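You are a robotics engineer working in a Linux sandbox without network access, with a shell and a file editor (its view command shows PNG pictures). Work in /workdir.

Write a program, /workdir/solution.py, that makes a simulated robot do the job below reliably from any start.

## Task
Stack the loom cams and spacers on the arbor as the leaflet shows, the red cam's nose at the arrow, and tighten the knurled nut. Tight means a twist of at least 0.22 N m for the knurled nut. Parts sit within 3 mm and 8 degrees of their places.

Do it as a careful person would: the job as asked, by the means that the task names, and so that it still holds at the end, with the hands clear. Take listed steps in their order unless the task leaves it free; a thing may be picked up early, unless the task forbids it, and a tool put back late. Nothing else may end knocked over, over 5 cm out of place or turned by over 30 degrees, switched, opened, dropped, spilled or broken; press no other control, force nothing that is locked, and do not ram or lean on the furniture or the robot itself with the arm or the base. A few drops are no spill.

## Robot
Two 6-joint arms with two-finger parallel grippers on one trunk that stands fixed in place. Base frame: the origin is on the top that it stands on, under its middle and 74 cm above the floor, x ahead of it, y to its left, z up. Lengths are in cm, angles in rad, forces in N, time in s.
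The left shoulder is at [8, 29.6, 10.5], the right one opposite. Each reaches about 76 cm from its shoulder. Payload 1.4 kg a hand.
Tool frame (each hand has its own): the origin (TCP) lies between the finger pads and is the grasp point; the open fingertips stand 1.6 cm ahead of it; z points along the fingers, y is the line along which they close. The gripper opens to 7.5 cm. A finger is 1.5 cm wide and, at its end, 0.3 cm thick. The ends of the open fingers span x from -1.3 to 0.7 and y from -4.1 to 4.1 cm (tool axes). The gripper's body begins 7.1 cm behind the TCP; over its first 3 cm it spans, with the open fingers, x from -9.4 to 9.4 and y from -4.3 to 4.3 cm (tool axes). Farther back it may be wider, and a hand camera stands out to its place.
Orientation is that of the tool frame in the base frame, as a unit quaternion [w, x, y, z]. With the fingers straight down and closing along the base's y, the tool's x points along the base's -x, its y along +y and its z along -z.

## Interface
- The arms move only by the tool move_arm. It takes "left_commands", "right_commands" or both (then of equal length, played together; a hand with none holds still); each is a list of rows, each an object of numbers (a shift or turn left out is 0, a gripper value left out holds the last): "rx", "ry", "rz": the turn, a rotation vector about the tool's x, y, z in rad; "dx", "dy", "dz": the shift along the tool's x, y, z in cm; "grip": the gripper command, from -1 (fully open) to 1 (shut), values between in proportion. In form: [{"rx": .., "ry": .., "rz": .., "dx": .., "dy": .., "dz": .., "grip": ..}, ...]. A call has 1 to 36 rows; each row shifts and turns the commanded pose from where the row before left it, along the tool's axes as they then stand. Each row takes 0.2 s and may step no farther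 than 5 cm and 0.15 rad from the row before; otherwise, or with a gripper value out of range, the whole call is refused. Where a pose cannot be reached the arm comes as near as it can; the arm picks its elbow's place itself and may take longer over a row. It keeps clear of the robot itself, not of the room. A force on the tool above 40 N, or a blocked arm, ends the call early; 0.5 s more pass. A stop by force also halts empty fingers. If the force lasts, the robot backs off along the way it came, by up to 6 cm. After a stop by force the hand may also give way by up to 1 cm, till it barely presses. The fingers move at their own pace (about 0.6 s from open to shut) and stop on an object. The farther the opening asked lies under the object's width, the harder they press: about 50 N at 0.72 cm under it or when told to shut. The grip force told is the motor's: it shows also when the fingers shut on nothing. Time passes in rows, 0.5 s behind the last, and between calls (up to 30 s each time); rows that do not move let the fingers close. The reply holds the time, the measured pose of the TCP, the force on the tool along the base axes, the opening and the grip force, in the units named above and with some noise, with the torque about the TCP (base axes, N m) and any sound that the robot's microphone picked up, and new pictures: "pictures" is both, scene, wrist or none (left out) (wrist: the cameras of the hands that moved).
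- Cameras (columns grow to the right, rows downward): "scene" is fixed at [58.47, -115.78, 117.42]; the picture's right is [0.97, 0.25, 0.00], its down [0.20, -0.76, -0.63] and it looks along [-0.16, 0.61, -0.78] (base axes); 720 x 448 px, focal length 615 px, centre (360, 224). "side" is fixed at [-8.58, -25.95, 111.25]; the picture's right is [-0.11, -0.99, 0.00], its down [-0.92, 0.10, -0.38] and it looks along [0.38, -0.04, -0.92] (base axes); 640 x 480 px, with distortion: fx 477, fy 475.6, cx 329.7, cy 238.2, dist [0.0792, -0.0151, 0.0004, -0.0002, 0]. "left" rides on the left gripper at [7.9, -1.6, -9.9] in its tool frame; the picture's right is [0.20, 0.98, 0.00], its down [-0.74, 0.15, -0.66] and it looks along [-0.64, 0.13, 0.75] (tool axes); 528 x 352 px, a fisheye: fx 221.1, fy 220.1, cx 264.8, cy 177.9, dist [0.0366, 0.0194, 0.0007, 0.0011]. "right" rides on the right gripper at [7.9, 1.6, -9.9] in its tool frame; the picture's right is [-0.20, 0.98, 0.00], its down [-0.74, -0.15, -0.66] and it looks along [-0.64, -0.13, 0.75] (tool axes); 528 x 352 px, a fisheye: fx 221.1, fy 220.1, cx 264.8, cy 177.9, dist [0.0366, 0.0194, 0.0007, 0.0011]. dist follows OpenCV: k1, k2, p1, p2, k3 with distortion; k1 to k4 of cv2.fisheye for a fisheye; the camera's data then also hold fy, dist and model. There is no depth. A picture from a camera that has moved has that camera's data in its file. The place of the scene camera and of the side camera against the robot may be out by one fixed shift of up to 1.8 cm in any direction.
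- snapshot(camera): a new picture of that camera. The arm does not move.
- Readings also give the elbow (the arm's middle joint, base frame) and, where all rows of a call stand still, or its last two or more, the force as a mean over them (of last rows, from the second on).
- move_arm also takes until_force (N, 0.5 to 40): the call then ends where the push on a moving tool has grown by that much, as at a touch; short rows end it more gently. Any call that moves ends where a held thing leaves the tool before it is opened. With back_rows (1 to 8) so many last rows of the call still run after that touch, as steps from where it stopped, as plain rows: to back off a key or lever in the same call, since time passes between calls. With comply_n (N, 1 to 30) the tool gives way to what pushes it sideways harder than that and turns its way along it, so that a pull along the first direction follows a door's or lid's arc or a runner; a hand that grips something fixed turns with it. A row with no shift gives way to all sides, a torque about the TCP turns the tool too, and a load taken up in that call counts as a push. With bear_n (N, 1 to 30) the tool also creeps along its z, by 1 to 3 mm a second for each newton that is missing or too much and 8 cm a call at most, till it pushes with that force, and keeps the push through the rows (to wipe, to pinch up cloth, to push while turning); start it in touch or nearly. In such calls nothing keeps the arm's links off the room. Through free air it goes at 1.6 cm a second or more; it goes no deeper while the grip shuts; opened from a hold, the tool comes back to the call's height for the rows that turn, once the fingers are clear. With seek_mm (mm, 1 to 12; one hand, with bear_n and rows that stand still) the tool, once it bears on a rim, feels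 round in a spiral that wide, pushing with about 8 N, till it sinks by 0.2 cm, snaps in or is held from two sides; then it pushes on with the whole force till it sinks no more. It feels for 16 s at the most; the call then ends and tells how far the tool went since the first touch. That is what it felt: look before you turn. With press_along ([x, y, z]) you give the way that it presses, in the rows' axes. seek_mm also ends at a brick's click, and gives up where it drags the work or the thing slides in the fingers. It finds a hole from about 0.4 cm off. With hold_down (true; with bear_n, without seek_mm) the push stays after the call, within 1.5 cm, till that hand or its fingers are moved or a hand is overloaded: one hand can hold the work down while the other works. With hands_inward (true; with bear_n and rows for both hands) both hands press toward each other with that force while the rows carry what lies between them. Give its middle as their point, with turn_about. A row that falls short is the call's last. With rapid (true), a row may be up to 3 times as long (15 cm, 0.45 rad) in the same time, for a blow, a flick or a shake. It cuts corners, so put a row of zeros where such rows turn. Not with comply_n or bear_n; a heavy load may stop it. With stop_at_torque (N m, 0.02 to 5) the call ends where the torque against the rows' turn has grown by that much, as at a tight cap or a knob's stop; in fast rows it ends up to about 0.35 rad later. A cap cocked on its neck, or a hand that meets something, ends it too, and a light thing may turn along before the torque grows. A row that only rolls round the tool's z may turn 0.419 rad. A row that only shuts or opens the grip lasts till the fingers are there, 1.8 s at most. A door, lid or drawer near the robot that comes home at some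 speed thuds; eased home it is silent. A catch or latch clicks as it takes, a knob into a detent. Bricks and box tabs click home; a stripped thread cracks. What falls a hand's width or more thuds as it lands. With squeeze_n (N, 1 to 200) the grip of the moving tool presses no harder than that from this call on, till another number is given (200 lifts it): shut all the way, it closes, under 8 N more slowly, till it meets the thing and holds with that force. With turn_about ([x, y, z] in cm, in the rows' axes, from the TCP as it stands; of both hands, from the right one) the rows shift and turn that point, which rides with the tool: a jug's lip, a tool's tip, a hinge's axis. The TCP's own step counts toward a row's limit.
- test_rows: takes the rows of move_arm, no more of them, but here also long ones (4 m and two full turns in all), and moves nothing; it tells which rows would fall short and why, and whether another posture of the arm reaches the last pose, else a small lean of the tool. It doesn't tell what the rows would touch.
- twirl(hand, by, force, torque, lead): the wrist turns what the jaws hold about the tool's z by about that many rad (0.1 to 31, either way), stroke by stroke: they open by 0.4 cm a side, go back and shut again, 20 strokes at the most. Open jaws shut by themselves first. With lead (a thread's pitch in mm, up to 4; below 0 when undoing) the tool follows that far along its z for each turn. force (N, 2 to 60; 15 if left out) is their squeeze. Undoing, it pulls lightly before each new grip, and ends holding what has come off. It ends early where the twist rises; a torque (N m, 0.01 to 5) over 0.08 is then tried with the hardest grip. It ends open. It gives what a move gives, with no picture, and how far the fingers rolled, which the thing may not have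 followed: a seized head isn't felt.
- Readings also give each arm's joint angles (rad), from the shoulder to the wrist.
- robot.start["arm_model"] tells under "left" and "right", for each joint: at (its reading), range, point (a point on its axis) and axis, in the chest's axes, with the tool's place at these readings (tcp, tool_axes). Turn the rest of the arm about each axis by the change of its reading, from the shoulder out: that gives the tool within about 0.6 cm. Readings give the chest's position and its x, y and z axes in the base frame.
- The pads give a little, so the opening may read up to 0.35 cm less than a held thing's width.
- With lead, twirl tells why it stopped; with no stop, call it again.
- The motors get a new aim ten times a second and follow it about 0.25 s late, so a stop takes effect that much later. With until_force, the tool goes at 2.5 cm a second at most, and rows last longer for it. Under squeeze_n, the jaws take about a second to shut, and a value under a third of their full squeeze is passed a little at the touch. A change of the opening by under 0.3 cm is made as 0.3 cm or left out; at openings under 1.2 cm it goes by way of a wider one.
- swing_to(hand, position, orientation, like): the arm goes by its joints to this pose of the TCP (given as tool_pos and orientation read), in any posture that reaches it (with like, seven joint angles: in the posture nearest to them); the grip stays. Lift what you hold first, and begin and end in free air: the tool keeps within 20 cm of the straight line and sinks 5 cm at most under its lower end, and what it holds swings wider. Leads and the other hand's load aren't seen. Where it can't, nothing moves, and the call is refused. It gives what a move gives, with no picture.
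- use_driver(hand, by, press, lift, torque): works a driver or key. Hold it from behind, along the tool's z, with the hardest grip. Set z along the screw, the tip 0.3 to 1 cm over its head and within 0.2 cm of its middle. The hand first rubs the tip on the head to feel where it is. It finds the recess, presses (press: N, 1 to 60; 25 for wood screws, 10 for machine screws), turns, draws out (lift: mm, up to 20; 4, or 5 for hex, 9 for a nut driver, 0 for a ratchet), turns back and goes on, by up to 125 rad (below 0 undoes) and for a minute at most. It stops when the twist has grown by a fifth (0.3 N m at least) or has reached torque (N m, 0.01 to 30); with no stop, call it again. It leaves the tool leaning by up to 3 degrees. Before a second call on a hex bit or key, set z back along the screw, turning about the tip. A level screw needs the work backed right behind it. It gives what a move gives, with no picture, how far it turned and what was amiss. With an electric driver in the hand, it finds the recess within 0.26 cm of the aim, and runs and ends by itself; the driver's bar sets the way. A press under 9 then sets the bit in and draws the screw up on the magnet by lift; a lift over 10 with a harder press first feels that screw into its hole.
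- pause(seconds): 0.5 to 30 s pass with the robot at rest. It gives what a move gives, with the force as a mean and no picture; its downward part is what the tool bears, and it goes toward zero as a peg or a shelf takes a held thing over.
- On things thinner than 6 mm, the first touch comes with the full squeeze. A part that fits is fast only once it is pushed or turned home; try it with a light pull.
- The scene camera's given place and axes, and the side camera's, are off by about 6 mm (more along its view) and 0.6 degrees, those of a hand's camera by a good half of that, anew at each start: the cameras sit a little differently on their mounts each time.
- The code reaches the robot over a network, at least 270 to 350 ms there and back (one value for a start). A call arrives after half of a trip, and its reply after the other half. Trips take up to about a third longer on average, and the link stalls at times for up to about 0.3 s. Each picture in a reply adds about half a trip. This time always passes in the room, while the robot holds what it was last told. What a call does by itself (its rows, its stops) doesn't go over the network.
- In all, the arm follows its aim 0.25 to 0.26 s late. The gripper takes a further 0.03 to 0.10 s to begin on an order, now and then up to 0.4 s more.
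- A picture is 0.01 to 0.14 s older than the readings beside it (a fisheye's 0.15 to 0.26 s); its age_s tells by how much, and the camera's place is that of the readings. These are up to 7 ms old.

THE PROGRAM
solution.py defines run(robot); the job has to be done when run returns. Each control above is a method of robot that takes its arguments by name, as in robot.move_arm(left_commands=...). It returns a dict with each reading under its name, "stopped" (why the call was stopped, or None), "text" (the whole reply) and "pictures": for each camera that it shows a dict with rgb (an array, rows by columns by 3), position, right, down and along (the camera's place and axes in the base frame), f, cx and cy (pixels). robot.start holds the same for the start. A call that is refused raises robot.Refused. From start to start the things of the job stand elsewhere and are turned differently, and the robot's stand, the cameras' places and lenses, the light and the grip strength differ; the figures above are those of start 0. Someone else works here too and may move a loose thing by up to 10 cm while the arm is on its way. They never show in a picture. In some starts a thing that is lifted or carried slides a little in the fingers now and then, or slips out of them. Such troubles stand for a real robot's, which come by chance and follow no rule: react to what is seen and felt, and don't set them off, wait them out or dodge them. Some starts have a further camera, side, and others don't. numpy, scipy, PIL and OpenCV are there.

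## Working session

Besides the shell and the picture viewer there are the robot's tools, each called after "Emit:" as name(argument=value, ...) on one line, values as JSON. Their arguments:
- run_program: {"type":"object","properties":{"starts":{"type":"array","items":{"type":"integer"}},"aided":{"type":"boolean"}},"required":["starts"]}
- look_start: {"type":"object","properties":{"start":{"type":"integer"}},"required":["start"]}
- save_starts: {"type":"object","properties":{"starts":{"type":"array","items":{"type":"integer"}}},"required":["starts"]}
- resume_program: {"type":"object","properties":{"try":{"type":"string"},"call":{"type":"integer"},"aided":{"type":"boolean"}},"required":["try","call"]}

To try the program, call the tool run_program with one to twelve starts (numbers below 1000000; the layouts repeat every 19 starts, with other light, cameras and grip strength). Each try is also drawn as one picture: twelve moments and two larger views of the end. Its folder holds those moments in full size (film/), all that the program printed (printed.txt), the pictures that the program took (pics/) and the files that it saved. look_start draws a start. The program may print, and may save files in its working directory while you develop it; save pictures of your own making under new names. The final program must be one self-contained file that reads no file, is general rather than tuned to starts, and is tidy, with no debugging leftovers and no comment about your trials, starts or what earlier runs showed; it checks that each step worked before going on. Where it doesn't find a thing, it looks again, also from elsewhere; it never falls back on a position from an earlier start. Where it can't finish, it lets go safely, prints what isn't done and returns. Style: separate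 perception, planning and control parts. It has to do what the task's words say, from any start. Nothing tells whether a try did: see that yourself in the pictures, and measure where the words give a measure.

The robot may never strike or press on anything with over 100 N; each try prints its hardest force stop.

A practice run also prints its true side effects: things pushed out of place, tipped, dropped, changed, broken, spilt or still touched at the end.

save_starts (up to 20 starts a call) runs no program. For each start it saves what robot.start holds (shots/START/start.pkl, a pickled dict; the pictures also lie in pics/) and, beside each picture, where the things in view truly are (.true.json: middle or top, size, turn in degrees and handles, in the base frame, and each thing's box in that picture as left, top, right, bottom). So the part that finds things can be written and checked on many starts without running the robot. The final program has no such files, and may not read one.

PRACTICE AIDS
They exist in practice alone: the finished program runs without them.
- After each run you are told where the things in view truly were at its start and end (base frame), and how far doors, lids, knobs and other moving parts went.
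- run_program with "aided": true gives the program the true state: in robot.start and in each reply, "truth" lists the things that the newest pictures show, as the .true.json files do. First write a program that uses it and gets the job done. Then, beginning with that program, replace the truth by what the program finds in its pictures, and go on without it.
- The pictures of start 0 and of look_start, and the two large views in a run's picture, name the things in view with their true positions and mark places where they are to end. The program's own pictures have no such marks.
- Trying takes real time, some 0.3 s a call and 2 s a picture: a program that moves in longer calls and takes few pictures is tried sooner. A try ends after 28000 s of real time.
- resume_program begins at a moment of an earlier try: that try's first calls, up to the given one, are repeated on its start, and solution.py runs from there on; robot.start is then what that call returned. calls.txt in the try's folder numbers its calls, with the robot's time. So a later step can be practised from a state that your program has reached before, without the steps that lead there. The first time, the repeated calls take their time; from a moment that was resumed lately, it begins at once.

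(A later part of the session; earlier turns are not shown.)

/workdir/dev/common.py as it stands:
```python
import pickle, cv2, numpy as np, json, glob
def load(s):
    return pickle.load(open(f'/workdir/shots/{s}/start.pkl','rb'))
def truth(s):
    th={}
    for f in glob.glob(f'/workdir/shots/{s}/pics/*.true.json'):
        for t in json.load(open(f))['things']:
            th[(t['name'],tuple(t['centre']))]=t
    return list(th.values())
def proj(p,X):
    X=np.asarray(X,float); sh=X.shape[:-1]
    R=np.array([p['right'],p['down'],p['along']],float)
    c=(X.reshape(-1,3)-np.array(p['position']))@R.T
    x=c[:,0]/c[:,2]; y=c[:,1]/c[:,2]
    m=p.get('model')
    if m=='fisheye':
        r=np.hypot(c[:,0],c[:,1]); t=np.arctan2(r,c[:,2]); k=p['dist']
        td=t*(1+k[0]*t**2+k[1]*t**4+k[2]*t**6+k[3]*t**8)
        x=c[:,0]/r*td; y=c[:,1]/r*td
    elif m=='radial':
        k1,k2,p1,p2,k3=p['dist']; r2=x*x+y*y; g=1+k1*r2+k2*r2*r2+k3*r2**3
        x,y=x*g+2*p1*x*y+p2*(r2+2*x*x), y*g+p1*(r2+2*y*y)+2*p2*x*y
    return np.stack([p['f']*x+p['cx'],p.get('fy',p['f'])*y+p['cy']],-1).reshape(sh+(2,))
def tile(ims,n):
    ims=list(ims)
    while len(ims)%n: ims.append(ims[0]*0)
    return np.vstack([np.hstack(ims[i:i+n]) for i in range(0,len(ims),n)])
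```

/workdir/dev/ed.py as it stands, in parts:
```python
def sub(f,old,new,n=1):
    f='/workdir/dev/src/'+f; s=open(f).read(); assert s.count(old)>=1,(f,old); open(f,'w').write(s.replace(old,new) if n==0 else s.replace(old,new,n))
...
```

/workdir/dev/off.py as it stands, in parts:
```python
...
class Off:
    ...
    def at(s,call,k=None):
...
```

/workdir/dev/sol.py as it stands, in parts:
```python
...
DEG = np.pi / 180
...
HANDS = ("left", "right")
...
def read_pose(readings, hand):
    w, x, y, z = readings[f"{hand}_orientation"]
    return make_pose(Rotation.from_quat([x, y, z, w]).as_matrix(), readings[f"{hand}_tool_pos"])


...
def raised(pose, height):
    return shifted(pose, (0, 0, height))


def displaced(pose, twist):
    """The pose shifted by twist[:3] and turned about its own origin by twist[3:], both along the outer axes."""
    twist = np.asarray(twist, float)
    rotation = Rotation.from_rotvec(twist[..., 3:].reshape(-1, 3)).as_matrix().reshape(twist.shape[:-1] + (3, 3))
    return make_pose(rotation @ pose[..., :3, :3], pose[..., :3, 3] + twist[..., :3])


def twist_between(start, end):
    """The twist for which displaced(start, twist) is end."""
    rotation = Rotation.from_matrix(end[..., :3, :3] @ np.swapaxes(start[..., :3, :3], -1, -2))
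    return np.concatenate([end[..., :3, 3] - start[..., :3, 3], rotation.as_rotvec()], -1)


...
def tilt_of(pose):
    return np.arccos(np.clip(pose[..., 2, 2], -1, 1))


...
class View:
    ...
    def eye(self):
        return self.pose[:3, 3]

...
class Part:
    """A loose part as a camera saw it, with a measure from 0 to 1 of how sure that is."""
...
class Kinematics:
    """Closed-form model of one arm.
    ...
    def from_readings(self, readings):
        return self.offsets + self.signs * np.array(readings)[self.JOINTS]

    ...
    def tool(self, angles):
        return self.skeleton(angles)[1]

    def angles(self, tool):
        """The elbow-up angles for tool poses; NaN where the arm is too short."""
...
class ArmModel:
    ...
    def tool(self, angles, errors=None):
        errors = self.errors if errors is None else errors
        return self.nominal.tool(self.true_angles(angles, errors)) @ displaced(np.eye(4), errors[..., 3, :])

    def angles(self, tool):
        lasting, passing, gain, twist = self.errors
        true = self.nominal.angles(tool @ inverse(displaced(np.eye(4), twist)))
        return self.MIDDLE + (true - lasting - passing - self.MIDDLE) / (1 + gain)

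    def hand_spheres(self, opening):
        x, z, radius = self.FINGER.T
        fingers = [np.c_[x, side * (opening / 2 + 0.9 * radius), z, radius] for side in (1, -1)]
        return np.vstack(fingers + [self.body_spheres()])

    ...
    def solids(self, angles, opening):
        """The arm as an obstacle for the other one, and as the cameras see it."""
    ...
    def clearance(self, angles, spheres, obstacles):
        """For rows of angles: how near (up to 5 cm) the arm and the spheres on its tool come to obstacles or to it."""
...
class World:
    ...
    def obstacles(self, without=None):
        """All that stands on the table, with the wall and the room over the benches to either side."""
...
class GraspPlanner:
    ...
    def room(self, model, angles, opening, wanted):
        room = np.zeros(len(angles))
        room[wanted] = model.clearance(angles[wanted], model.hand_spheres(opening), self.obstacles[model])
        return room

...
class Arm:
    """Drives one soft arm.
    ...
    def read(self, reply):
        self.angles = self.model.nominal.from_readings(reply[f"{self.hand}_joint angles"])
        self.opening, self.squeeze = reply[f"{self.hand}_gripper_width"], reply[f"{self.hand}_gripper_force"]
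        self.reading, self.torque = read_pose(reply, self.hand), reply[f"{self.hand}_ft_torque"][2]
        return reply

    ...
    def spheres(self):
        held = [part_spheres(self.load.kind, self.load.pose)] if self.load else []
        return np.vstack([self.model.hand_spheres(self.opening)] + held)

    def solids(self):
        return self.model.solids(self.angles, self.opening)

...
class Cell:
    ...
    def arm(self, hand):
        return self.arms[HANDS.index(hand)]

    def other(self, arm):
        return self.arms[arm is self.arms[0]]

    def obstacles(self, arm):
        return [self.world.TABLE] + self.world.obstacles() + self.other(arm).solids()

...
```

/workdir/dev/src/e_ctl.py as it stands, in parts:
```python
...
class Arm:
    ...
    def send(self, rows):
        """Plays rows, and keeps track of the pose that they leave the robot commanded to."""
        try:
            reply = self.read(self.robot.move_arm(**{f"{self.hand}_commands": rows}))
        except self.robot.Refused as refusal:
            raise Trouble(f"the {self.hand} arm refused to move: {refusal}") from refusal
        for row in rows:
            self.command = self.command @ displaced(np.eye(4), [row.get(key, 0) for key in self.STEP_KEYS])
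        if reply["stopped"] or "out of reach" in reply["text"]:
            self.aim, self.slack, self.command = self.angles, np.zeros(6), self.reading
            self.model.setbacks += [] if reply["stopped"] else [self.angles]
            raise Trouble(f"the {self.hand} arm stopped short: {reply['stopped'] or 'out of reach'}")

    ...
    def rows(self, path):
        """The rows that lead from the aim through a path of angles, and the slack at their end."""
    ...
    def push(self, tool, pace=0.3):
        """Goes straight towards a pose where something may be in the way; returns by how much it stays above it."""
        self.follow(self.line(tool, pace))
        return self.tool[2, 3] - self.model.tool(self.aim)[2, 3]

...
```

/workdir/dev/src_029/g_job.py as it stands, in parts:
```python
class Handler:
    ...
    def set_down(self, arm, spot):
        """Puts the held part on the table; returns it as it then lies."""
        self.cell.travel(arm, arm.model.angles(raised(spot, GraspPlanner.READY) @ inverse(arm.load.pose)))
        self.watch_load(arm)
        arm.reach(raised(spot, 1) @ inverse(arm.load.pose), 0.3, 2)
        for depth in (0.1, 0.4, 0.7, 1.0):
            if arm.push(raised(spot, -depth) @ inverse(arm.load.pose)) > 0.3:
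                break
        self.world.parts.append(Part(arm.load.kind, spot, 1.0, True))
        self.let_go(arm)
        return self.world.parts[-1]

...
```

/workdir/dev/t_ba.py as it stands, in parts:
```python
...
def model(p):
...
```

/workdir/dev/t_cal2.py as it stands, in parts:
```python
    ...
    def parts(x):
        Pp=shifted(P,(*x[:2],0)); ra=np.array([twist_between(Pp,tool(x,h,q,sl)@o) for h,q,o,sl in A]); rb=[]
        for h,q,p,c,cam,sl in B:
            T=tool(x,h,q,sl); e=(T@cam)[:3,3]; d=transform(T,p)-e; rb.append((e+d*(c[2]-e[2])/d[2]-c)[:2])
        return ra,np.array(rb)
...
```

Emit:
run_program(starts=[2090,2091,2092,2093,2094,2095,2096,2099,2103,2105,2107,2108])

```text
start 2090: the program ran to its end; ended at 1135 s after 562 calls; force stops 0; side effects: none; picture: runs/032_start2090/film.png
truly, at the start (base frame, cm): loom cam middle [31.9, -8.1, 0.6], turned 159.0 degrees; cam spacer middle [14.4, -23.7, 0.6], turned -11.0 degrees; loom cam middle [41.2, -61.2, 0.6], turned -150.0 degrees; cam spacer middle [30.6, 6.9, 0.6], turned 32.0 degrees; loom cam middle [15.4, -8.0, 0.6], turned -93.0 degrees; cam spacer middle [27.5, -41.7, 0.6], turned -22.0 degrees; loom cam middle [52.4, -32.3, 0.6], turned 149.0 degrees; thrust collar middle [67.6, -38.6, 0.5], turned -156.0 degrees; knurled nut middle [62.8, -45.4, 0.9], turned 67.0 degrees; cam leaflet middle [61.1, -5.9, 13.3], turned -41.0 degrees
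truly, at the end (base frame, cm): loom cam middle [34.7, -25.0, 3.6], turned -43.0 degrees; cam spacer middle [33.8, -24.2, 7.2], turned -98.0 degrees; loom cam middle [34.6, -23.4, 6.0], turned 45.0 degrees; cam spacer middle [33.8, -24.2, 9.6], turned -15.0 degrees; loom cam middle [33.0, -23.3, 8.4], turned 135.0 degrees; cam spacer middle [33.8, -24.2, 4.8], turned -67.0 degrees; loom cam middle [32.9, -25.1, 10.8], turned -136.0 degrees; thrust collar middle [33.7, -24.2, 11.9], turned -174.0 degrees; knurled nut middle [33.8, -24.2, 13.3], turned 66.0 degrees; fabric microscope focus knob middle [72.6, 28.5, 28.0], turned to 0.9 degrees (shut 0.0, open 280.0); cam leaflet middle [61.1, -5.9, 13.3], turned -41.0 degrees
truly, parts that move: fabric microscope focus knob turns from 0 (shut) to 280 (open) degrees: 0.9 at the start, 0.9 to 0.9 on the way, 0.9 at the end
Step 9: the right arm stopped short: out of reach.
Done: all parts are seated on the arbor and the nut is tight.
calls 563

start 2091: the program ran to its end; ended at 1275 s after 595 calls; force stops 0; side effects: none; picture: runs/032_start2091/film.png
truly, at the start (base frame, cm): loom cam middle [25.7, 24.8, 0.6], turned -15.0 degrees; cam spacer middle [17.6, 27.0, 0.6], turned -36.0 degrees; loom cam middle [9.2, -8.9, 0.6], turned 89.0 degrees; cam spacer middle [33.6, 45.1, 0.6], turned 157.0 degrees; loom cam middle [23.1, 51.7, 0.6], turned -130.0 degrees; cam spacer middle [4.6, 8.3, 0.6], turned 155.0 degrees; loom cam middle [24.4, -0.9, 0.6], turned 77.0 degrees; thrust collar middle [33.1, 4.4, 0.5], turned -1.0 degrees; knurled nut middle [37.1, -11.2, 0.9], turned 157.0 degrees; cam leaflet middle [54.6, 15.2, 13.3], turned -95.0 degrees
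truly, at the end (base frame, cm): loom cam middle [21.8, 12.8, 3.6], turned -89.0 degrees; cam spacer middle [21.7, 14.0, 4.8], turned 3.0 degrees; loom cam middle [23.0, 14.0, 6.0], turned 0.0 degrees; cam spacer middle [21.7, 14.0, 9.6], turned -164.0 degrees; loom cam middle [21.8, 15.2, 8.4], turned 90.0 degrees; cam spacer middle [21.8, 14.0, 7.2], turned -126.0 degrees; loom cam middle [20.6, 14.0, 10.8], turned 179.0 degrees; thrust collar middle [21.7, 14.0, 11.9], turned -51.0 degrees; knurled nut middle [21.8, 14.0, 13.3], turned -6.0 degrees
Step 7: the left arm stopped short: stopped in row 9 (left hand): the held thing left the tool; the commanded pose is now the measured one.
Done: all parts are seated on the arbor and the nut is tight.
calls 596

start 2092: the program ran to its end; ended at 1378 s after 630 calls; force stops 0; side effects: none; picture: runs/032_start2092/film.png
truly, at the start (base frame, cm): loom cam middle [28.8, 20.1, 0.6], turned 97.0 degrees; cam spacer middle [6.9, 7.0, 0.6], turned 102.0 degrees; loom cam middle [17.3, -16.1, 0.6], turned 74.0 degrees; cam spacer middle [27.1, 27.3, 0.6], turned 5.0 degrees; loom cam middle [24.4, 35.9, 0.6], turned 80.0 degrees; cam spacer middle [10.1, -1.4, 0.6], turned -44.0 degrees; loom cam middle [22.8, -2.2, 0.6], turned 54.0 degrees; thrust collar middle [32.7, -3.3, 0.5], turned -74.0 degrees; knurled nut middle [31.3, -23.7, 0.9], turned 110.0 degrees; cam leaflet middle [50.9, 6.8, 13.3], turned -86.0 degrees
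truly, at the end (base frame, cm): loom cam middle [16.8, 7.8, 3.6], turned -90.0 degrees; cam spacer middle [16.9, 9.0, 4.8], turned -79.0 degrees; loom cam middle [18.0, 9.0, 6.0], turned 0.0 degrees; cam spacer middle [16.8, 9.0, 9.6], turned 65.0 degrees; loom cam middle [16.8, 10.2, 8.4], turned 90.0 degrees; cam spacer middle [16.8, 9.0, 7.2], turned 57.0 degrees; loom cam middle [15.6, 9.0, 10.8], turned 180.0 degrees; thrust collar middle [16.8, 9.0, 11.9], turned -124.0 degrees; knurled nut middle [16.8, 9.0, 13.3], turned -111.0 degrees
truly, parts that move: fabric microscope focus knob turns from 0 (shut) to 280 (open) degrees: 0.9 at the start, 0.9 to 0.9 on the way, 0.9 at the end
Step 7: the left arm stopped short: stopped in row 8 (left hand): the held thing left the tool; the commanded pose is now the measured one.
Step 9: the left arm stopped short: stopped in row 8 (left hand): the held thing left the tool; the commanded pose is now the measured one.
Done: all parts are seated on the arbor and the nut is tight.
calls 631

start 2093: the program ran to its end; ended at 1278 s after 593 calls; force stops 1, the hardest at 40 N; side effects: none; picture: runs/032_start2093/film.png
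truly, at the start (base frame, cm): loom cam middle [47.5, 24.0, 0.6], turned 19.0 degrees; cam spacer middle [25.4, 42.2, 0.6], turned -144.0 degrees; loom cam middle [20.7, -9.9, 0.6], turned -125.0 degrees; cam spacer middle [47.5, 40.3, 0.6], turned 166.0 degrees; loom cam middle [44.1, 55.8, 0.6], turned -123.0 degrees; cam spacer middle [29.6, 9.1, 0.6], turned 140.0 degrees; loom cam middle [23.2, 14.4, 0.6], turned 50.0 degrees; thrust collar middle [26.0, 31.2, 0.5], turned -166.0 degrees; knurled nut middle [23.2, -22.0, 0.9], turned -33.0 degrees
truly, at the end (base frame, cm): loom cam middle [31.5, 21.9, 3.6], turned -136.0 degrees; cam spacer middle [32.4, 22.8, 7.2], turned -170.0 degrees; loom cam middle [33.2, 21.9, 6.0], turned -46.0 degrees; cam spacer middle [32.3, 22.7, 9.6], turned 150.0 degrees; loom cam middle [33.2, 23.6, 8.4], turned 44.0 degrees; cam spacer middle [32.4, 22.8, 4.8], turned 65.0 degrees; loom cam middle [31.5, 23.6, 10.8], turned 135.0 degrees; thrust collar middle [32.3, 22.8, 11.9], turned -173.0 degrees; knurled nut middle [32.4, 22.8, 13.3], turned -131.0 degrees
Step 3: the left arm stopped short: out of reach.
Step 3: the left arm stopped short: out of reach.
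Step 3: the right arm stopped short: stopped in row 1 (right hand): the force on the tool passed its limit at 40 N (the readings are from after the stop); the commanded pose is now the measured one.
Done: all parts are seated on the arbor and the nut is tight.
calls 594

start 2094: the program ran to its end; ended at 1210 s after 617 calls; force stops 0; side effects: none; picture: runs/032_start2094/film.png
truly, at the start (base frame, cm): loom cam middle [31.8, 12.9, 0.6], turned -145.0 degrees; cam spacer middle [0.8, 8.9, 0.6], turned 9.0 degrees; loom cam middle [26.9, -27.5, 0.6], turned 126.0 degrees; cam spacer middle [28.7, 30.2, 0.6], turned -46.0 degrees; loom cam middle [27.2, 41.7, 0.6], turned -73.0 degrees; cam spacer middle [4.9, -15.4, 0.6], turned -170.0 degrees; loom cam middle [30.2, 1.1, 0.6], turned -78.0 degrees; thrust collar middle [36.0, -9.7, 0.5], turned -43.0 degrees; knurled nut middle [40.1, -32.5, 0.9], turned -72.0 degrees; cam leaflet middle [54.0, 14.7, 13.3], turned -96.0 degrees
truly, at the end (base frame, cm): loom cam middle [21.8, 2.8, 3.6], turned -91.0 degrees; cam spacer middle [21.8, 4.0, 4.8], turned -78.0 degrees; loom cam middle [23.0, 4.0, 6.0], turned 0.0 degrees; cam spacer middle [21.8, 4.0, 9.6], turned 64.0 degrees; loom cam middle [21.8, 5.2, 8.4], turned 90.0 degrees; cam spacer middle [21.8, 3.9, 7.2], turned 67.0 degrees; loom cam middle [20.6, 4.0, 10.8], turned 180.0 degrees; thrust collar middle [21.7, 4.0, 11.9], turned -173.0 degrees; knurled nut middle [21.8, 4.0, 13.3], turned 170.0 degrees
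Step 9: the right arm stopped short: out of reach.
Done: all parts are seated on the arbor and the nut is tight.
calls 618

start 2095: the program ran to its end; ended at 1336 s after 700 calls; force stops 0; side effects: none; picture: runs/032_start2095/film.png
truly, at the start (base frame, cm): loom cam middle [33.7, 23.5, 0.6], turned 105.0 degrees; cam spacer middle [39.7, 33.2, 0.6], turned -38.0 degrees; loom cam middle [30.8, -25.1, 0.6], turned 179.0 degrees; cam spacer middle [32.1, 36.0, 0.6], turned 80.0 degrees; loom cam middle [22.5, 28.2, 0.6], turned -140.0 degrees; cam spacer middle [15.4, -0.2, 0.6], turned 157.0 degrees; loom cam middle [36.0, -7.7, 0.6], turned -177.0 degrees; thrust collar middle [13.0, -16.2, 0.5], turned 150.0 degrees; knurled nut middle [44.1, -12.8, 0.9], turned -59.0 degrees; cam leaflet middle [60.3, 2.9, 13.3], turned -91.0 degrees
truly, at the end (base frame, cm): loom cam middle [26.8, 2.8, 3.6], turned -90.0 degrees; cam spacer middle [26.8, 4.1, 7.2], turned 31.0 degrees; loom cam middle [28.0, 4.0, 6.0], turned 0.0 degrees; cam spacer middle [26.8, 4.0, 9.6], turned 32.0 degrees; loom cam middle [26.8, 5.2, 8.4], turned 89.0 degrees; cam spacer middle [26.8, 4.0, 4.8], turned 107.0 degrees; loom cam middle [25.6, 4.0, 10.8], turned 180.0 degrees; thrust collar middle [26.7, 4.0, 11.9], turned 94.0 degrees; knurled nut middle [26.8, 4.0, 13.3], turned 104.0 degrees
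Done: all parts are seated on the arbor and the nut is tight.
calls 701

start 2096: the program ran to its end; ended at 1061 s after 529 calls; force stops 0; side effects: none; picture: runs/032_start2096/film.png
truly, at the start (base frame, cm): loom cam middle [45.9, 28.2, 0.6], turned -161.0 degrees; cam spacer middle [32.2, 35.9, 0.6], turned -102.0 degrees; loom cam middle [6.4, 13.1, 0.6], turned -85.0 degrees; cam spacer middle [60.3, 32.3, 0.6], turned -121.0 degrees; loom cam middle [44.1, 43.8, 0.6], turned -168.0 degrees; cam spacer middle [15.6, 31.6, 0.6], turned 102.0 degrees; loom cam middle [37.3, 8.6, 0.6], turned 65.0 degrees; thrust collar middle [6.0, -10.7, 0.5], turned 131.0 degrees; knurled nut middle [17.4, 3.4, 0.9], turned 118.0 degrees; cam leaflet middle [50.5, -3.7, 13.3], turned -138.0 degrees
truly, at the end (base frame, cm): loom cam middle [31.6, 21.9, 3.6], turned -135.0 degrees; cam spacer middle [32.4, 22.8, 4.8], turned -86.0 degrees; loom cam middle [33.2, 21.9, 6.0], turned -45.0 degrees; cam spacer middle [32.3, 22.7, 9.6], turned 102.0 degrees; loom cam middle [33.2, 23.6, 8.4], turned 44.0 degrees; cam spacer middle [32.4, 22.7, 7.2], turned 153.0 degrees; loom cam middle [31.5, 23.6, 10.8], turned 135.0 degrees; thrust collar middle [32.3, 22.7, 11.9], turned 171.0 degrees; knurled nut middle [32.4, 22.8, 13.3], turned -176.0 degrees; cam leaflet middle [50.5, -3.7, 13.3], turned -138.0 degrees
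Done: all parts are seated on the arbor and the nut is tight.
calls 530

start 2099: the program ran to its end; ended at 1197 s after 586 calls; force stops 0; side effects: none; picture: runs/032_start2099/film.png
truly, at the start (base frame, cm): loom cam middle [36.6, 13.1, 0.6], turned -39.0 degrees; cam spacer middle [29.5, 22.3, 0.6], turned -61.0 degrees; loom cam middle [34.1, -14.3, 0.6], turned 153.0 degrees; cam spacer middle [34.8, 39.5, 0.6], turned -37.0 degrees; loom cam middle [15.6, 43.0, 0.6], turned 92.0 degrees; cam spacer middle [7.9, -8.9, 0.6], turned -154.0 degrees; loom cam middle [22.6, -5.7, 0.6], turned 176.0 degrees; thrust collar middle [15.8, 5.3, 0.5], turned 153.0 degrees; knurled nut middle [33.8, -28.3, 0.9], turned 176.0 degrees; cam leaflet middle [60.1, 4.3, 13.3], turned -96.0 degrees
truly, at the end (base frame, cm): loom cam middle [26.8, 7.8, 3.6], turned -91.0 degrees; cam spacer middle [26.9, 9.0, 4.8], turned -90.0 degrees; loom cam middle [28.0, 9.0, 6.0], turned 0.0 degrees; cam spacer middle [26.8, 9.0, 9.6], turned 45.0 degrees; loom cam middle [26.8, 10.2, 8.4], turned 90.0 degrees; cam spacer middle [26.8, 9.0, 7.2], turned -92.0 degrees; loom cam middle [25.6, 9.0, 10.8], turned 180.0 degrees; thrust collar middle [26.8, 9.1, 11.9], turned -45.0 degrees; knurled nut middle [26.8, 9.0, 13.3], turned 124.0 degrees
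Done: all parts are seated on the arbor and the nut is tight.
calls 587

start 2103: the program ran to its end; ended at 989 s after 482 calls; force stops 0; side effects: none; picture: runs/032_start2103/film.png
truly, at the start (base frame, cm): loom cam middle [47.8, 27.1, 0.6], turned -5.0 degrees; cam spacer middle [29.9, 32.4, 0.6], turned 68.0 degrees; loom cam middle [18.1, 1.5, 0.6], turned 168.0 degrees; cam spacer middle [56.1, 36.5, 0.6], turned 153.0 degrees; loom cam middle [33.2, 50.7, 0.6], turned 125.0 degrees; cam spacer middle [17.0, 32.4, 0.6], turned 152.0 degrees; loom cam middle [40.2, 15.0, 0.6], turned 24.0 degrees; thrust collar middle [-0.5, 13.8, 0.5], turned -28.0 degrees; knurled nut middle [18.8, -12.8, 0.9], turned -132.0 degrees; cam leaflet middle [54.5, 3.4, 13.3], turned -131.0 degrees
truly, at the end (base frame, cm): loom cam middle [31.6, 21.9, 3.6], turned -134.0 degrees; cam spacer middle [32.4, 22.8, 4.8], turned 53.0 degrees; loom cam middle [33.2, 21.9, 6.0], turned -45.0 degrees; cam spacer middle [32.4, 22.7, 9.6], turned 137.0 degrees; loom cam middle [33.3, 23.6, 8.4], turned 45.0 degrees; cam spacer middle [32.4, 22.8, 7.2], turned -153.0 degrees; loom cam middle [31.5, 23.7, 10.8], turned 135.0 degrees; thrust collar middle [32.4, 22.7, 11.9], turned 106.0 degrees; knurled nut middle [32.4, 22.8, 13.3], turned 150.0 degrees; cam leaflet middle [54.5, 3.4, 13.3], turned -131.0 degrees
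Done: all parts are seated on the arbor and the nut is tight.
calls 483

start 2105: the program ran to its end; ended at 1209 s after 583 calls; force stops 0; side effects: none; picture: runs/032_start2105/film.png
truly, at the start (base frame, cm): loom cam middle [37.2, 20.5, 0.6], turned -113.0 degrees; cam spacer middle [18.7, 11.8, 0.6], turned -71.0 degrees; loom cam middle [20.7, -14.0, 0.6], turned -15.0 degrees; cam spacer middle [42.0, 29.6, 0.6], turned -169.0 degrees; loom cam middle [25.2, 31.1, 0.6], turned -73.0 degrees; cam spacer middle [11.7, 2.6, 0.6], turned -112.0 degrees; loom cam middle [42.0, -3.5, 0.6], turned -130.0 degrees; thrust collar middle [30.8, -28.1, 0.5], turned -40.0 degrees; knurled nut middle [36.0, -16.3, 0.9], turned -144.0 degrees; cam leaflet middle [59.1, 12.5, 13.3], turned -87.0 degrees
truly, at the end (base frame, cm): loom cam middle [26.8, 7.8, 3.6], turned -90.0 degrees; cam spacer middle [26.8, 8.9, 4.8], turned -72.0 degrees; loom cam middle [28.0, 9.0, 6.0], turned 0.0 degrees; cam spacer middle [26.8, 9.0, 9.6], turned 171.0 degrees; loom cam middle [26.8, 10.2, 8.4], turned 90.0 degrees; cam spacer middle [26.8, 9.0, 7.2], turned 29.0 degrees; loom cam middle [25.6, 9.0, 10.8], turned -180.0 degrees; thrust collar middle [26.9, 9.0, 11.9], turned -158.0 degrees; knurled nut middle [26.8, 9.0, 13.3], turned -178.0 degrees
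Step 7: the right arm stopped short: out of reach.
Step 7: the right arm stopped short: out of reach.
Done: all parts are seated on the arbor and the nut is tight.
calls 584

start 2107: the program ran to its end; ended at 1273 s after 623 calls; force stops 0; side effects: none; picture: runs/032_start2107/film.png
truly, at the start (base frame, cm): loom cam middle [29.7, 20.6, 0.6], turned -135.0 degrees; cam spacer middle [11.4, 14.0, 0.6], turned -11.0 degrees; loom cam middle [14.8, -17.4, 0.6], turned -8.0 degrees; cam spacer middle [30.3, 38.2, 0.6], turned -44.0 degrees; loom cam middle [25.5, 49.6, 0.6], turned 154.0 degrees; cam spacer middle [23.0, -15.7, 0.6], turned 156.0 degrees; loom cam middle [30.8, -0.1, 0.6], turned -120.0 degrees; thrust collar middle [33.1, 8.4, 0.5], turned -170.0 degrees; knurled nut middle [44.4, -24.1, 0.9], turned -122.0 degrees; cam leaflet middle [53.8, 8.6, 13.3], turned -97.0 degrees
truly, at the end (base frame, cm): loom cam middle [21.8, 7.8, 3.6], turned -89.0 degrees; loom cam middle [23.0, 9.0, 6.0], turned 0.0 degrees; cam spacer middle [21.8, 8.9, 7.2], turned -105.0 degrees; loom cam middle [21.8, 10.2, 8.4], turned 90.0 degrees; cam spacer middle [21.7, 9.0, 9.6], turned -45.0 degrees; loom cam middle [20.6, 9.0, 10.8], turned 179.0 degrees; thrust collar middle [21.7, 9.0, 11.9], turned -60.0 degrees; knurled nut middle [21.8, 9.0, 13.3], turned -42.0 degrees
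Step 2: the spacer is not where it was seen.
Step 3: the yellow cam catches on the arbor.
Done: all parts are seated on the arbor and the nut is tight.
calls 624

start 2108: the program ran to its end; ended at 1191 s after 544 calls; force stops 0; side effects: none; picture: runs/032_start2108/film.png
truly, at the start (base frame, cm): loom cam middle [32.4, 16.7, 0.6], turned -75.0 degrees; cam spacer middle [25.1, 16.4, 0.6], turned 114.0 degrees; loom cam middle [6.0, -11.3, 0.6], turned 72.0 degrees; cam spacer middle [28.3, 39.3, 0.6], turned 72.0 degrees; loom cam middle [28.8, 27.2, 0.6], turned 78.0 degrees; cam spacer middle [28.7, -21.9, 0.6], turned -148.0 degrees; loom cam middle [36.6, -12.7, 0.6], turned 32.0 degrees; thrust collar middle [39.9, -3.9, 0.5], turned -35.0 degrees; knurled nut middle [36.9, -22.5, 0.9], turned -130.0 degrees; cam leaflet middle [57.7, -8.2, 13.3], turned -88.0 degrees
truly, at the end (base frame, cm): loom cam middle [26.8, 2.8, 3.6], turned -90.0 degrees; cam spacer middle [26.8, 4.0, 4.8], turned -116.0 degrees; loom cam middle [28.0, 4.0, 6.0], turned -1.0 degrees; cam spacer middle [26.8, 4.0, 9.6], turned 43.0 degrees; loom cam middle [26.8, 5.2, 8.4], turned 90.0 degrees; cam spacer middle [26.8, 4.0, 7.2], turned 34.0 degrees; loom cam middle [25.6, 4.0, 10.8], turned 180.0 degrees; thrust collar middle [26.8, 4.0, 11.9], turned -155.0 degrees; knurled nut middle [26.8, 4.0, 13.3], turned -112.0 degrees
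Done: all parts are seated on the arbor and the nut is tight.
calls 545
```

```bash
cd /workdir/dev; export OMP_NUM_THREADS=1 OPENBLAS_NUM_THREADS=1; for d in ../runs/032_*; do echo -n "${d: -4}:$(grep -h " tight " $d/say.txt | sed 's/.* \([0-9.]*\) *\] /\1-/') "; done; echo; grep -n "" ../runs/032_start2093/say.txt | awk '/plan yellow/{f=1} f{print; n++} n>34{exit}' | cut -c1-170; cat > t_oor.py <<'E'
from off import *
import os
for d in sorted(glob.glob('/workdir/runs/03[12]_*')):
    log,N=pickle.load(open(d+'/log.pkl','rb')); K={h:Kinematics(log[0][2],h) for h in HANDS}; cmd={h:read_pose(log[0][2],h) for h in HANDS}
    for j,(n,k,r) in enumerate(log):
        if n!='move_arm': continue
        h=list(k)[0].split('_')[0]; A=[]
        for row in k[h+'_commands']: cmd[h]=cmd[h]@displaced(np.eye(4),[row.get(x,0) for x in Arm.STEP_KEYS]); A.append(K[h].angles(cmd[h]))
        if 'out of reach' in r['text'] or 'force on' in str(r['stopped']):
            A=np.array(A); room=np.minimum(A-K[h].limits[0],K[h].limits[1]-A); i,q=np.unravel_index(np.nan_to_num(room,nan=-9).argmin(),room.shape)
            print(d[-4:],j,h,len(A),'rows; least room',room[i,q].round(3),'joint',q,'row',i,'now',K[h].from_readings(r[h+'_joint angles']),r[h+'_tool_pos'],[l[:150] for l in r['text'].split('\n') if 'reach' in l or 'stopped' in l])
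        if r['stopped'] or 'out of reach' in r['text']: cmd[h]=read_pose(r,h)
E
python t_oor.py
```

```text
2090:0.58-0.08 2091:0.59-0.07 2092:0.51-0.07 2093:0.53-0.08 2094:0.47-0.07 2095:0.51-0.08 2096:0.54-0.07 2099:0.49-0.08 2103:0.53-0.08 2105:0.51-0.08 2107:0.52-0.08 2108:0.45-0.08 
46:103 t261 plan yellow cam [21.22 -8.02  0.12] 1.06 False left 0.00 None
47:107 t286 TROUBLE the left arm stopped short: out of reach
48:112 t309 plan yellow cam [21.33 -7.84 -0.17] 1.44 False left 12.00 None
49:117 t336 TROUBLE the left arm stopped short: out of reach
50:123 t363 plan yellow cam [21.31 -8.35 -0.1 ] 1.01 False right 0.00 [17.88  3.57]
51:126 t374 sight yellow cam 1.00 1.00 [-0.29  0.81  0.75  0.34 -0.27 -0.35] 0.65
52:129 t377 sight yellow cam 1.00 1.00 [-0.01  0.07 -0.01  1.38 -0.99 -0.5 ] 0.64
53:129 t377 miss 1.80 [-0.03  0.2   0.02]
54:131 t379 sight yellow cam 1.00 1.00 [-0.26  0.02 -0.06  1.58 -1.19  0.22] 0.58
55:131 t379 miss 0 [-0.21 -0.05 -0.07]
56:132 t382 grip 4.50 53.00
57:134 t384 load 1.00 False [-0.03  0.    0.03 -0.06  2.62 -0.74] [27.8  15.53  4.47 -0.29  2.61  9.21]
58:136 t392 load 1.00 False [-0.02 -0.    0.05 -0.11  2.62 -0.78] [ 22.66   5.42   4.56  -1.04  -0.3  130.18]
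59:140 t399 CALL move_arm stopped in row 1 (right hand): the force on the tool passed its limit at 40 N (the readings are from after the stop); the commanded pose is now 
60:140 t399 TROUBLE the right arm stopped short: stopped in row 1 (right hand): the force on the tool passed its limit at 40 N (the readings are from after the stop); the
61:145 t410 plan yellow cam [17.7   3.83  0.95] 0.64 False left 0.00 None
62:151 t437 sight yellow cam 1.00 0.99 [-1.27 -2.02 -0.79 -0.7   0.   -1.14] 0.16
63:153 t441 sight yellow cam 1.00 1.00 [-0.   -0.12  0.09 -0.37 -0.43 -0.01] 0.25
64:153 t441 miss 1.80 [ 0.03 -0.14  0.15]
65:155 t443 sight yellow cam 1.00 1.00 [-0.08  0.01 -0.03 -0.46 -0.43 -0.08] 0.22
66:155 t443 miss 0 [-0.01 -0.01 -0.14]
67:156 t445 grip 4.51 53.00
68:158 t448 load 1.00 True [-0.01  0.    0.1  -0.36 -0.35 -0.12] [ 24.64   5.51   3.91  -0.21   1.22 130.48]
69:161 t459 load 1.00 True [ 0.02  0.03 -0.02 -0.88  1.21 -0.51] [-0.03  0.13 15.9  -1.25  0.43 89.39]
70:164 t462 load 1.00 True [ 0.02  0.04 -0.02 -0.62  1.4  -0.49] [ 0.04 -0.19 14.23 -0.4   0.57 90.02]
71:164 t462 centre 14.45 [ 0.16 -0.11  0.22 -0.52 -0.36 -0.02] lean 0.63
72:167 t465 load 1.00 True [ 0.02  0.04 -0.02 -0.74  1.29 -0.61] [ 0.07  0.05 14.48  0.03 -0.48 89.82]
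73:167 t465 centre 14.45 [ 0.01  0.09 -0.03  0.43  0.02  0.18] lean 0.43
74:168 t468 down 13.20 0 -0.01
75:171 t470 load 1.00 True [ 0.02  0.03 -0.02 -0.8   1.35 -0.5 ] [ 0.05 -0.16 12.5  -0.48  0.08 90.05]
76:171 t470 centre 12.60 [ 0.14 -0.08  0.1  -0.08 -0.43 -0.05] lean 0.44
77:174 t473 load 1.00 True [ 0.02  0.04 -0.02 -0.72  1.33 -0.53] [-0.16 -0.06 12.57  0.13  0.27 90.1 ]
78:174 t473 centre 12.60 [-0.07 -0.15  0.03 -0.24  0.12 -0.1 ] lean 0.27
79:177 t476 load 1.00 True [ 0.01  0.04 -0.02 -0.68  1.43 -0.43] [-0.12  0.12 12.86  0.71 -0.13 90.27]
80:177 t476 centre 12.60 [-0.17 -0.   -0.26  0.13  0.64 -0.27] lean 0.65
t114 592 right 2 rows; least room 0.112 joint 3 row 0 now [0.07 0.01 1.48 1.67 0.03 1.83] [33.77, -24.08, 14.79] ["right hand out of reach, approached as far as the arm can: row 1 (row 1: the arm can't take that pose from this posture; short by 0.0 cm and 0.052 rad"]
t118 673 right 2 rows; least room 0.073 joint 3 row 0 now [1.05 0.45 0.92 1.72 0.04 1.05] [21.91, 3.93, 15.21] ["right hand out of reach, approached as far as the arm can: row 1 (row 1: the arm can't take that pose from this posture; short by 0.0 cm and 0.07 rad)"]
t120 393 left 35 rows; least room 0.259 joint 3 row 13 now [-1.11  0.2   1.54  1.41  0.12  0.  ] [16.31, 4.52, 8.22] ['left hand out of reach, approached as far as the arm can: row 28 (row 28: the arm would meet the other arm; short by 0.3 cm and 0.052 rad)']
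2090 557 right 2 rows; least room 0.04 joint 5 row 0 now [ 0.08 -0.02  1.51  1.66  0.03  1.96] [33.73, -24.15, 14.65] ["right hand out of reach, approached as far as the arm can: row 1 (row 1: the arm can't take that pose from this posture; short by 0.0 cm and 0.052 rad"]
2093 107 left 36 rows; least room 0.085 joint 3 row 15 now [-1.14  0.55  1.04  1.6  -0.18  1.16] [28.12, -1.71, 9.65] ['left hand out of reach, approached as far as the arm can: row 35 (row 35: the arm would meet the other arm; short by 1.0 cm and 0.035 rad)']
2093 117 left 16 rows; least room 0.077 joint 3 row 8 now [-1.42  0.7   0.76  1.66 -0.22  0.94] [19.42, -10.4, 10.67] ['left hand out of reach, approached as far as the arm can: row 11 (row 11: the arm would meet the other arm; short by 0.4 cm and 0.0 rad)']
2093 140 right 2 rows; least room 0.396 joint 5 row 0 now [ 1.4   0.33  1.59  1.2   0.07 -1.66] [17.53, 3.59, 2.91] ['stopped in row 1 (right hand): the force on the tool passed its limit at 40 N (the readings are from after the stop); the commanded pose is now the me']
2094 612 right 2 rows; least room 0.028 joint 3 row 0 now [1.03 0.39 1.01 1.72 0.05 1.53] [22.04, 3.98, 15.2] ["right hand out of reach, approached as far as the arm can: row 1 (row 1: the arm can't take that pose from this posture; short by 0.0 cm and 0.07 rad)"]
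2105 297 right 2 rows; least room 0.352 joint 3 row 0 now [1.11 0.53 0.9  1.46 0.29 0.77] [27.08, 7.8, 12.64] ["right hand out of reach, approached as far as the arm can: row 1 (row 1: the arm can't take that pose from this posture; short by 0.0 cm and 0.07 rad)"]
2105 300 right 5 rows; least room 0.07 joint 3 row 3 now [1.1  0.63 0.5  1.75 0.29 0.76] [27.34, 7.96, 18.52] ['right hand out of reach, approached as far as the arm can: row 4 (row 4: joint 4 at its end (1 is at the shoulder); short by 0.5 cm and 0.0 rad)']
```

```bash
cd /workdir/dev; export OMP_NUM_THREADS=1 OPENBLAS_NUM_THREADS=1; cat > t_2093.py <<'E'
from off import *
O=Off('032_start2093'); C=O.J.cell
for j in range(136,144):
    n,k,r=O.log[j]
    if n=='move_arm': print(j,len(k['right_commands']) if 'right_commands' in k else 'L',k.get('right_commands',[{}])[0].get('grip'),r['right_tool_pos'],r['right_force'],r['right_ft_torque'],r['right_gripper_width'],r['right_gripper_force'])
O.at(140); a=C.arm('right'); a.read(O.log[140][2]); obs=C.obstacles(a); print('tool',a.tool[:3,3],'tilt',tilt_of(a.tool)/DEG,[(i,c.round(1)) for i,s in enumerate(obs) if (c:=a.model.clearance(a.angles[None],a.model.hand_spheres(a.opening),[s])[0])<3])
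ims=[np.ascontiguousarray(list(O.log[j][2]['pictures'].values())[0]['rgb'][:,:,::-1]) for j in (136,145)]; cv2.imwrite('/tmp/a.png',np.hstack(ims))
for run,j in (('032_start2093',107),('032_start2093',117),('031_start120',393)):
    O=Off(run); O.at(j); C=O.J.cell; a=C.arm('left'); b=C.other(a)
    print(run,j,'my room to other arm',[a.model.clearance(a.angles[None],a.spheres(),[s])[0].round(1) for s in b.solids()],'other',b.angles)
O=Off('032_start2105'); print([l for l in O.log[297][2]['text'].split('\n') if 'reach' in l])
cmd=read_pose(O.log[0][2],'right')
for j,(n,k,r) in enumerate(O.log[:305]):
    if n=='move_arm' and 'right_commands' in k:
        for row in k['right_commands']: cmd=cmd@displaced(np.eye(4),[row.get(x,0) for x in Arm.STEP_KEYS])
        s=twist_between(cmd,read_pose(r,'right'))
        if j>290: print(j,len(k['right_commands']),s[:3],s[3:],r['right_gripper_width'],'reach' in r['text'])
E
python t_2093.py
```

```text
137 7 None [17.66, 3.58, 3.36] [-0.4, 0.1, 5.4] [0.05, 0.09, -0.03] 4.5 52.8
138 3 None [17.58, 3.63, 3.35] [-1.0, 0.9, 9.3] [0.09, 0.04, 0.09] 4.5 52.9
139 5 None [17.55, 3.59, 3.3] [-2.6, 0.1, 15.9] [0.17, 0.12, 0.11] 4.5 52.5
140 2 -0.6533333333333331 [17.53, 3.59, 2.91] [-0.4, -1.0, 4.5] [0.19, 0.11, 0.06] 6.18 0.1
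141 2 -0.9146666666666665 [17.49, 3.16, 3.01] [-0.3, -1.2, 1.1] [0.04, 0.03, 0.06] 7.17 0.1
142 2 None [17.56, 3.09, 3.06] [0.7, 1.8, -1.1] [-0.02, -0.01, 0.02] 7.18 0.0
143 4 None [17.6, 3.12, 5.63] [0.2, -1.2, -1.7] [0.06, 0.02, -0.01] 7.18 0.0
tool [17.56  3.62  2.93] tilt 175.86068959031974 [(0, np.float64(1.3)), (2, np.float64(2.8)), (22, np.float64(0.7))]
032_start2093 107 my room to other arm [np.float64(5.0), np.float64(5.0), np.float64(5.0), np.float64(5.0), np.float64(3.3), np.float64(5.0), np.float64(3.0), np.float64(5.0), np.float64(5.0)] other [ 0.34 -0.26  1.44  1.51 -0.01  0.  ]
032_start2093 117 my room to other arm [np.float64(5.0), np.float64(5.0), np.float64(5.0), np.float64(5.0), np.float64(5.0), np.float64(5.0), np.float64(3.4), np.float64(5.0), np.float64(2.9)] other [ 0.34 -0.26  1.45  1.51 -0.01 -0.  ]
031_start120 393 my room to other arm [np.float64(5.0), np.float64(5.0), np.float64(5.0), np.float64(5.0), np.float64(3.1), np.float64(5.0), np.float64(2.3), np.float64(5.0), np.float64(5.0)] other [ 0.69 -0.26  1.42  1.52 -0.   -0.  ]
["right hand out of reach, approached as far as the arm can: row 1 (row 1: the arm can't take that pose from this posture; short by 0.0 cm and 0.07 rad)"]
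291 2 [-0.23  0.01 -1.59] [-0.04  0.04 -0.01] 4.49 False
292 2 [-0.55  0.14 -1.6 ] [-0.04  0.04 -0.  ] 4.49 False
294 6 [-0.16 -0.12 -1.38] [-0.06  0.02  0.02] 4.49 False
295 4 [-0.21 -0.16 -1.49] [-0.06  0.02  0.02] 4.49 False
297 2 [-0.27 -0.11 -1.53] [-0.07  0.02  0.02] 6.19 True
298 2 [-0.24 -0.12 -1.53] [-0.07  0.02  0.02] 7.21 False
299 3 [-0.01  0.12  0.51] [-0.04  0.01  0.02] 7.21 False
300 5 [0.06 0.31 0.1 ] [-0.04  0.    0.02] 7.21 True
301 2 [0.02 0.22 0.14] [-0.04  0.    0.02] 7.51 False
303 36 [ 0.53  0.74 -0.22] [-0.04  0.02  0.  ] 7.51 False
304 15 [ 0.43 -0.02  2.18] [-0.04 -0.    0.  ] 7.51 False
```

View /tmp/a.png

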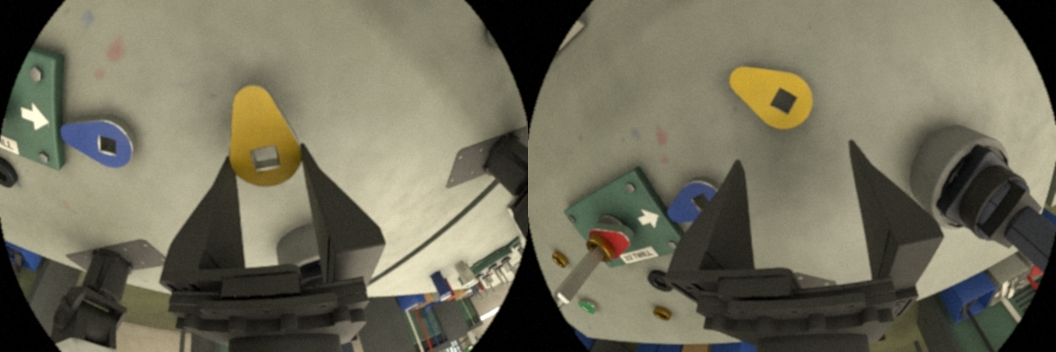

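```bash
cd /workdir/dev; export OMP_NUM_THREADS=1 OPENBLAS_NUM_THREADS=1; python - <<'E'
from ed import *
sub('g_job.py','''                break
        self.world.parts.append(Part(arm.load.kind, spot, 1.0, True))''','''                break
        arm.push(raised(arm.tool, -0.1))  # with the push still on, the opening fingers would strike the table
        self.world.parts.append(Part(arm.load.kind, spot, 1.0, True))''')
sub('e_ctl.py','''        if reply["stopped"] or "out of reach" in reply["text"]:''','''        if reply["stopped"] or "out of reach" in reply["text"] and "grip" not in rows[0]:''')
E
cd ..; cp -r dev/src dev/src_033; python dev/build.py dev/rec.py dev/e9.py; python dev/lint.py; rm -f runs/031_*/pics[0-9]*.pkl; grep -l "\] *$" /dev/null; for d in runs/03[012]_*; do echo -n "$(grep -cE ' plan .*\[.*\] .*\[' $d/say.txt)@${d##*start} "; done
```

```text
once: ['__add__']
undefined: {'refusal', 'trouble'}
2059 lines; 0 long []
0@100 0@101 1@102 2@103 1@104 1@105 1@106 1@107 0@108 1@109 1@110 1@111 1@112 1@113 2@114 1@115 1@116 1@117 0@118 0@120 1@123 1@124 0@127 1@128 2@2090 2@2091 1@2092 2@2093 0@2094 0@2095 0@2096 1@2099 0@2103 1@2105 1@2107 1@2108 
```

Emit:
run_program(starts=[9,13,14])

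```text
start 9: the program ran to its end; ended at 210 s after 61 calls; force stops 0; side effects: wj cam red is still touched; picture: runs/033_start9/film.png
truly, at the start (base frame, cm): loom cam middle [36.6, 13.1, 0.6], turned -39.0 degrees; cam spacer middle [29.5, 22.3, 0.6], turned -61.0 degrees; loom cam middle [34.1, -14.3, 0.6], turned 153.0 degrees; cam spacer middle [34.8, 39.5, 0.6], turned -37.0 degrees; loom cam middle [15.6, 43.0, 0.6], turned 92.0 degrees; cam spacer middle [7.9, -8.9, 0.6], turned -154.0 degrees; loom cam middle [22.6, -5.7, 0.6], turned 176.0 degrees; thrust collar middle [15.8, 5.3, 0.5], turned 153.0 degrees; knurled nut middle [33.8, -28.3, 0.9], turned 176.0 degrees; cam leaflet middle [60.1, 4.3, 13.3], turned -96.0 degrees
truly, at the end (base frame, cm): loom cam middle [29.8, -9.6, 3.4], turned -160.0 degrees; cam spacer middle [29.5, 22.3, 0.6], turned -61.0 degrees; loom cam middle [34.1, -14.3, 0.6], turned 153.0 degrees; cam spacer middle [34.8, 39.5, 0.6], turned -37.0 degrees; loom cam middle [15.6, 43.0, 0.6], turned 92.0 degrees; cam spacer middle [7.9, -8.9, 0.6], turned -154.0 degrees; loom cam middle [22.6, -5.7, 0.6], turned 176.0 degrees; thrust collar middle [15.8, 5.3, 0.5], turned 153.0 degrees; knurled nut middle [33.8, -28.3, 0.9], turned 176.0 degrees; cam leaflet middle [60.1, 4.3, 13.3], turned -96.0 degrees

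                                  ~~~~^^^
  File "solution.py", line 2137, in flip
    arm=H.take(part,g); part=H.set_down(arm,spot); J.cell.look(arm); truth('flip')
                                                                     ~~~~~^^^^^^^^
  File "solution.py", line 2131, in truth
    W=JOB.world; T=[r for _,_,r in REC.log if r.get('truth')][-1]['truth']; say('TRUTH',tag,[(t['name'][:6],t['centre'],t['yaw'],t['tilt']) for t in T if 'leaf' not in t['name'] and 3<t.get('tilt',0)<170])
                   ~~~~~~~~~~~~~~~~~~~~~~~~~~~~~~~~~~~~~~~~~~^^^^
IndexError: list index out of range

calls 62

start 13: the program ran to its end; ended at 670 s after 255 calls; force stops 0; side effects: wj cam green is still touched; picture: runs/033_start13/film.png
truly, at the start (base frame, cm): loom cam middle [47.8, 27.1, 0.6], turned -5.0 degrees; cam spacer middle [29.9, 32.4, 0.6], turned 68.0 degrees; loom cam middle [18.1, 1.5, 0.6], turned 168.0 degrees; cam spacer middle [56.1, 36.5, 0.6], turned 153.0 degrees; loom cam middle [33.2, 50.7, 0.6], turned 125.0 degrees; cam spacer middle [17.0, 32.4, 0.6], turned 152.0 degrees; loom cam middle [40.2, 15.0, 0.6], turned 24.0 degrees; thrust collar middle [-0.5, 13.8, 0.5], turned -28.0 degrees; knurled nut middle [18.8, -12.8, 0.9], turned -132.0 degrees; cam leaflet middle [54.5, 3.4, 13.3], turned -131.0 degrees
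truly, at the end (base frame, cm): loom cam middle [31.6, 21.9, 3.6], turned -135.0 degrees; cam spacer middle [32.4, 22.8, 4.8], turned 172.0 degrees; loom cam middle [33.2, 21.9, 6.0], turned -45.0 degrees; cam spacer middle [47.8, 42.9, 0.6], turned 178.0 degrees; loom cam middle [29.7, 49.7, 3.4], turned -132.0 degrees; cam spacer middle [32.3, 22.8, 7.2], turned -163.0 degrees; loom cam middle [38.0, 17.6, 0.6], turned 55.0 degrees; thrust collar middle [-0.5, 13.8, 0.5], turned -28.0 degrees; knurled nut middle [18.8, -12.8, 0.9], turned -132.0 degrees; cam leaflet middle [57.0, 21.7, 13.3], turned -127.0 degrees
On looking at the plate: the right arm is held back by something.
On looking at the plate: the right arm is held back by something.

                                  ~~~~^^^
  File "solution.py", line 2137, in flip
    arm=H.take(part,g); part=H.set_down(arm,spot); J.cell.look(arm); truth('flip')
                                                                     ~~~~~^^^^^^^^
  File "solution.py", line 2131, in truth
    W=JOB.world; T=[r for _,_,r in REC.log if r.get('truth')][-1]['truth']; say('TRUTH',tag,[(t['name'][:6],t['centre'],t['yaw'],t['tilt']) for t in T if 'leaf' not in t['name'] and 3<t.get('tilt',0)<170])
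                   ~~~~~~~~~~~~~~~~~~~~~~~~~~~~~~~~~~~~~~~~~~^^^^
IndexError: list index out of range

calls 256

start 14: the program ran to its end; ended at 1253 s after 503 calls; force stops 0; side effects: none; picture: runs/033_start14/film.png
truly, at the start (base frame, cm): loom cam middle [29.8, 20.1, 0.6], turned -142.0 degrees; cam spacer middle [25.5, 34.8, 0.6], turned 145.0 degrees; loom cam middle [24.1, -19.4, 0.6], turned -110.0 degrees; cam spacer middle [44.5, 36.1, 0.6], turned -45.0 degrees; loom cam middle [34.4, 46.3, 0.6], turned 25.0 degrees; cam spacer middle [13.0, 5.5, 0.6], turned 62.0 degrees; loom cam middle [34.0, -13.2, 0.6], turned -29.0 degrees; thrust collar middle [44.8, 4.8, 0.5], turned 11.0 degrees; knurled nut middle [39.5, -23.2, 0.9], turned 64.0 degrees; cam leaflet middle [58.9, 10.2, 13.3], turned -90.0 degrees
truly, at the end (base frame, cm): loom cam middle [26.8, 7.8, 3.6], turned -90.0 degrees; cam spacer middle [26.8, 9.0, 4.8], turned 155.0 degrees; loom cam middle [28.0, 9.0, 6.0], turned 0.0 degrees; cam spacer middle [26.8, 9.0, 7.2], turned -44.0 degrees; loom cam middle [26.8, 10.2, 8.4], turned 90.0 degrees; cam spacer middle [26.8, 9.0, 9.6], turned -10.0 degrees; loom cam middle [25.6, 9.0, 10.8], turned 180.0 degrees; thrust collar middle [40.2, 17.9, 2.1], turned -169.0 degrees; knurled nut middle [39.5, -23.2, 0.9], turned 64.0 degrees; cam leaflet middle [59.2, 10.1, 13.3], turned -90.0 degrees
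Step 1: the left arm stopped short: stopped in row 8 (left hand): the held thing left the tool; the commanded pose is now the measured one.
Step 2: the left arm stopped short: stopped in row 16 (left hand): the held thing left the tool; the commanded pose is now the measured one.

                                  ~~~~^^^
  File "solution.py", line 2137, in flip
    arm=H.take(part,g); part=H.set_down(arm,spot); J.cell.look(arm); truth('flip')
                                                                     ~~~~~^^^^^^^^
  File "solution.py", line 2131, in truth
    W=JOB.world; T=[r for _,_,r in REC.log if r.get('truth')][-1]['truth']; say('TRUTH',tag,[(t['name'][:6],t['centre'],t['yaw'],t['tilt']) for t in T if 'leaf' not in t['name'] and 3<t.get('tilt',0)<170])
                   ~~~~~~~~~~~~~~~~~~~~~~~~~~~~~~~~~~~~~~~~~~^^^^
IndexError: list index out of range

calls 504
```

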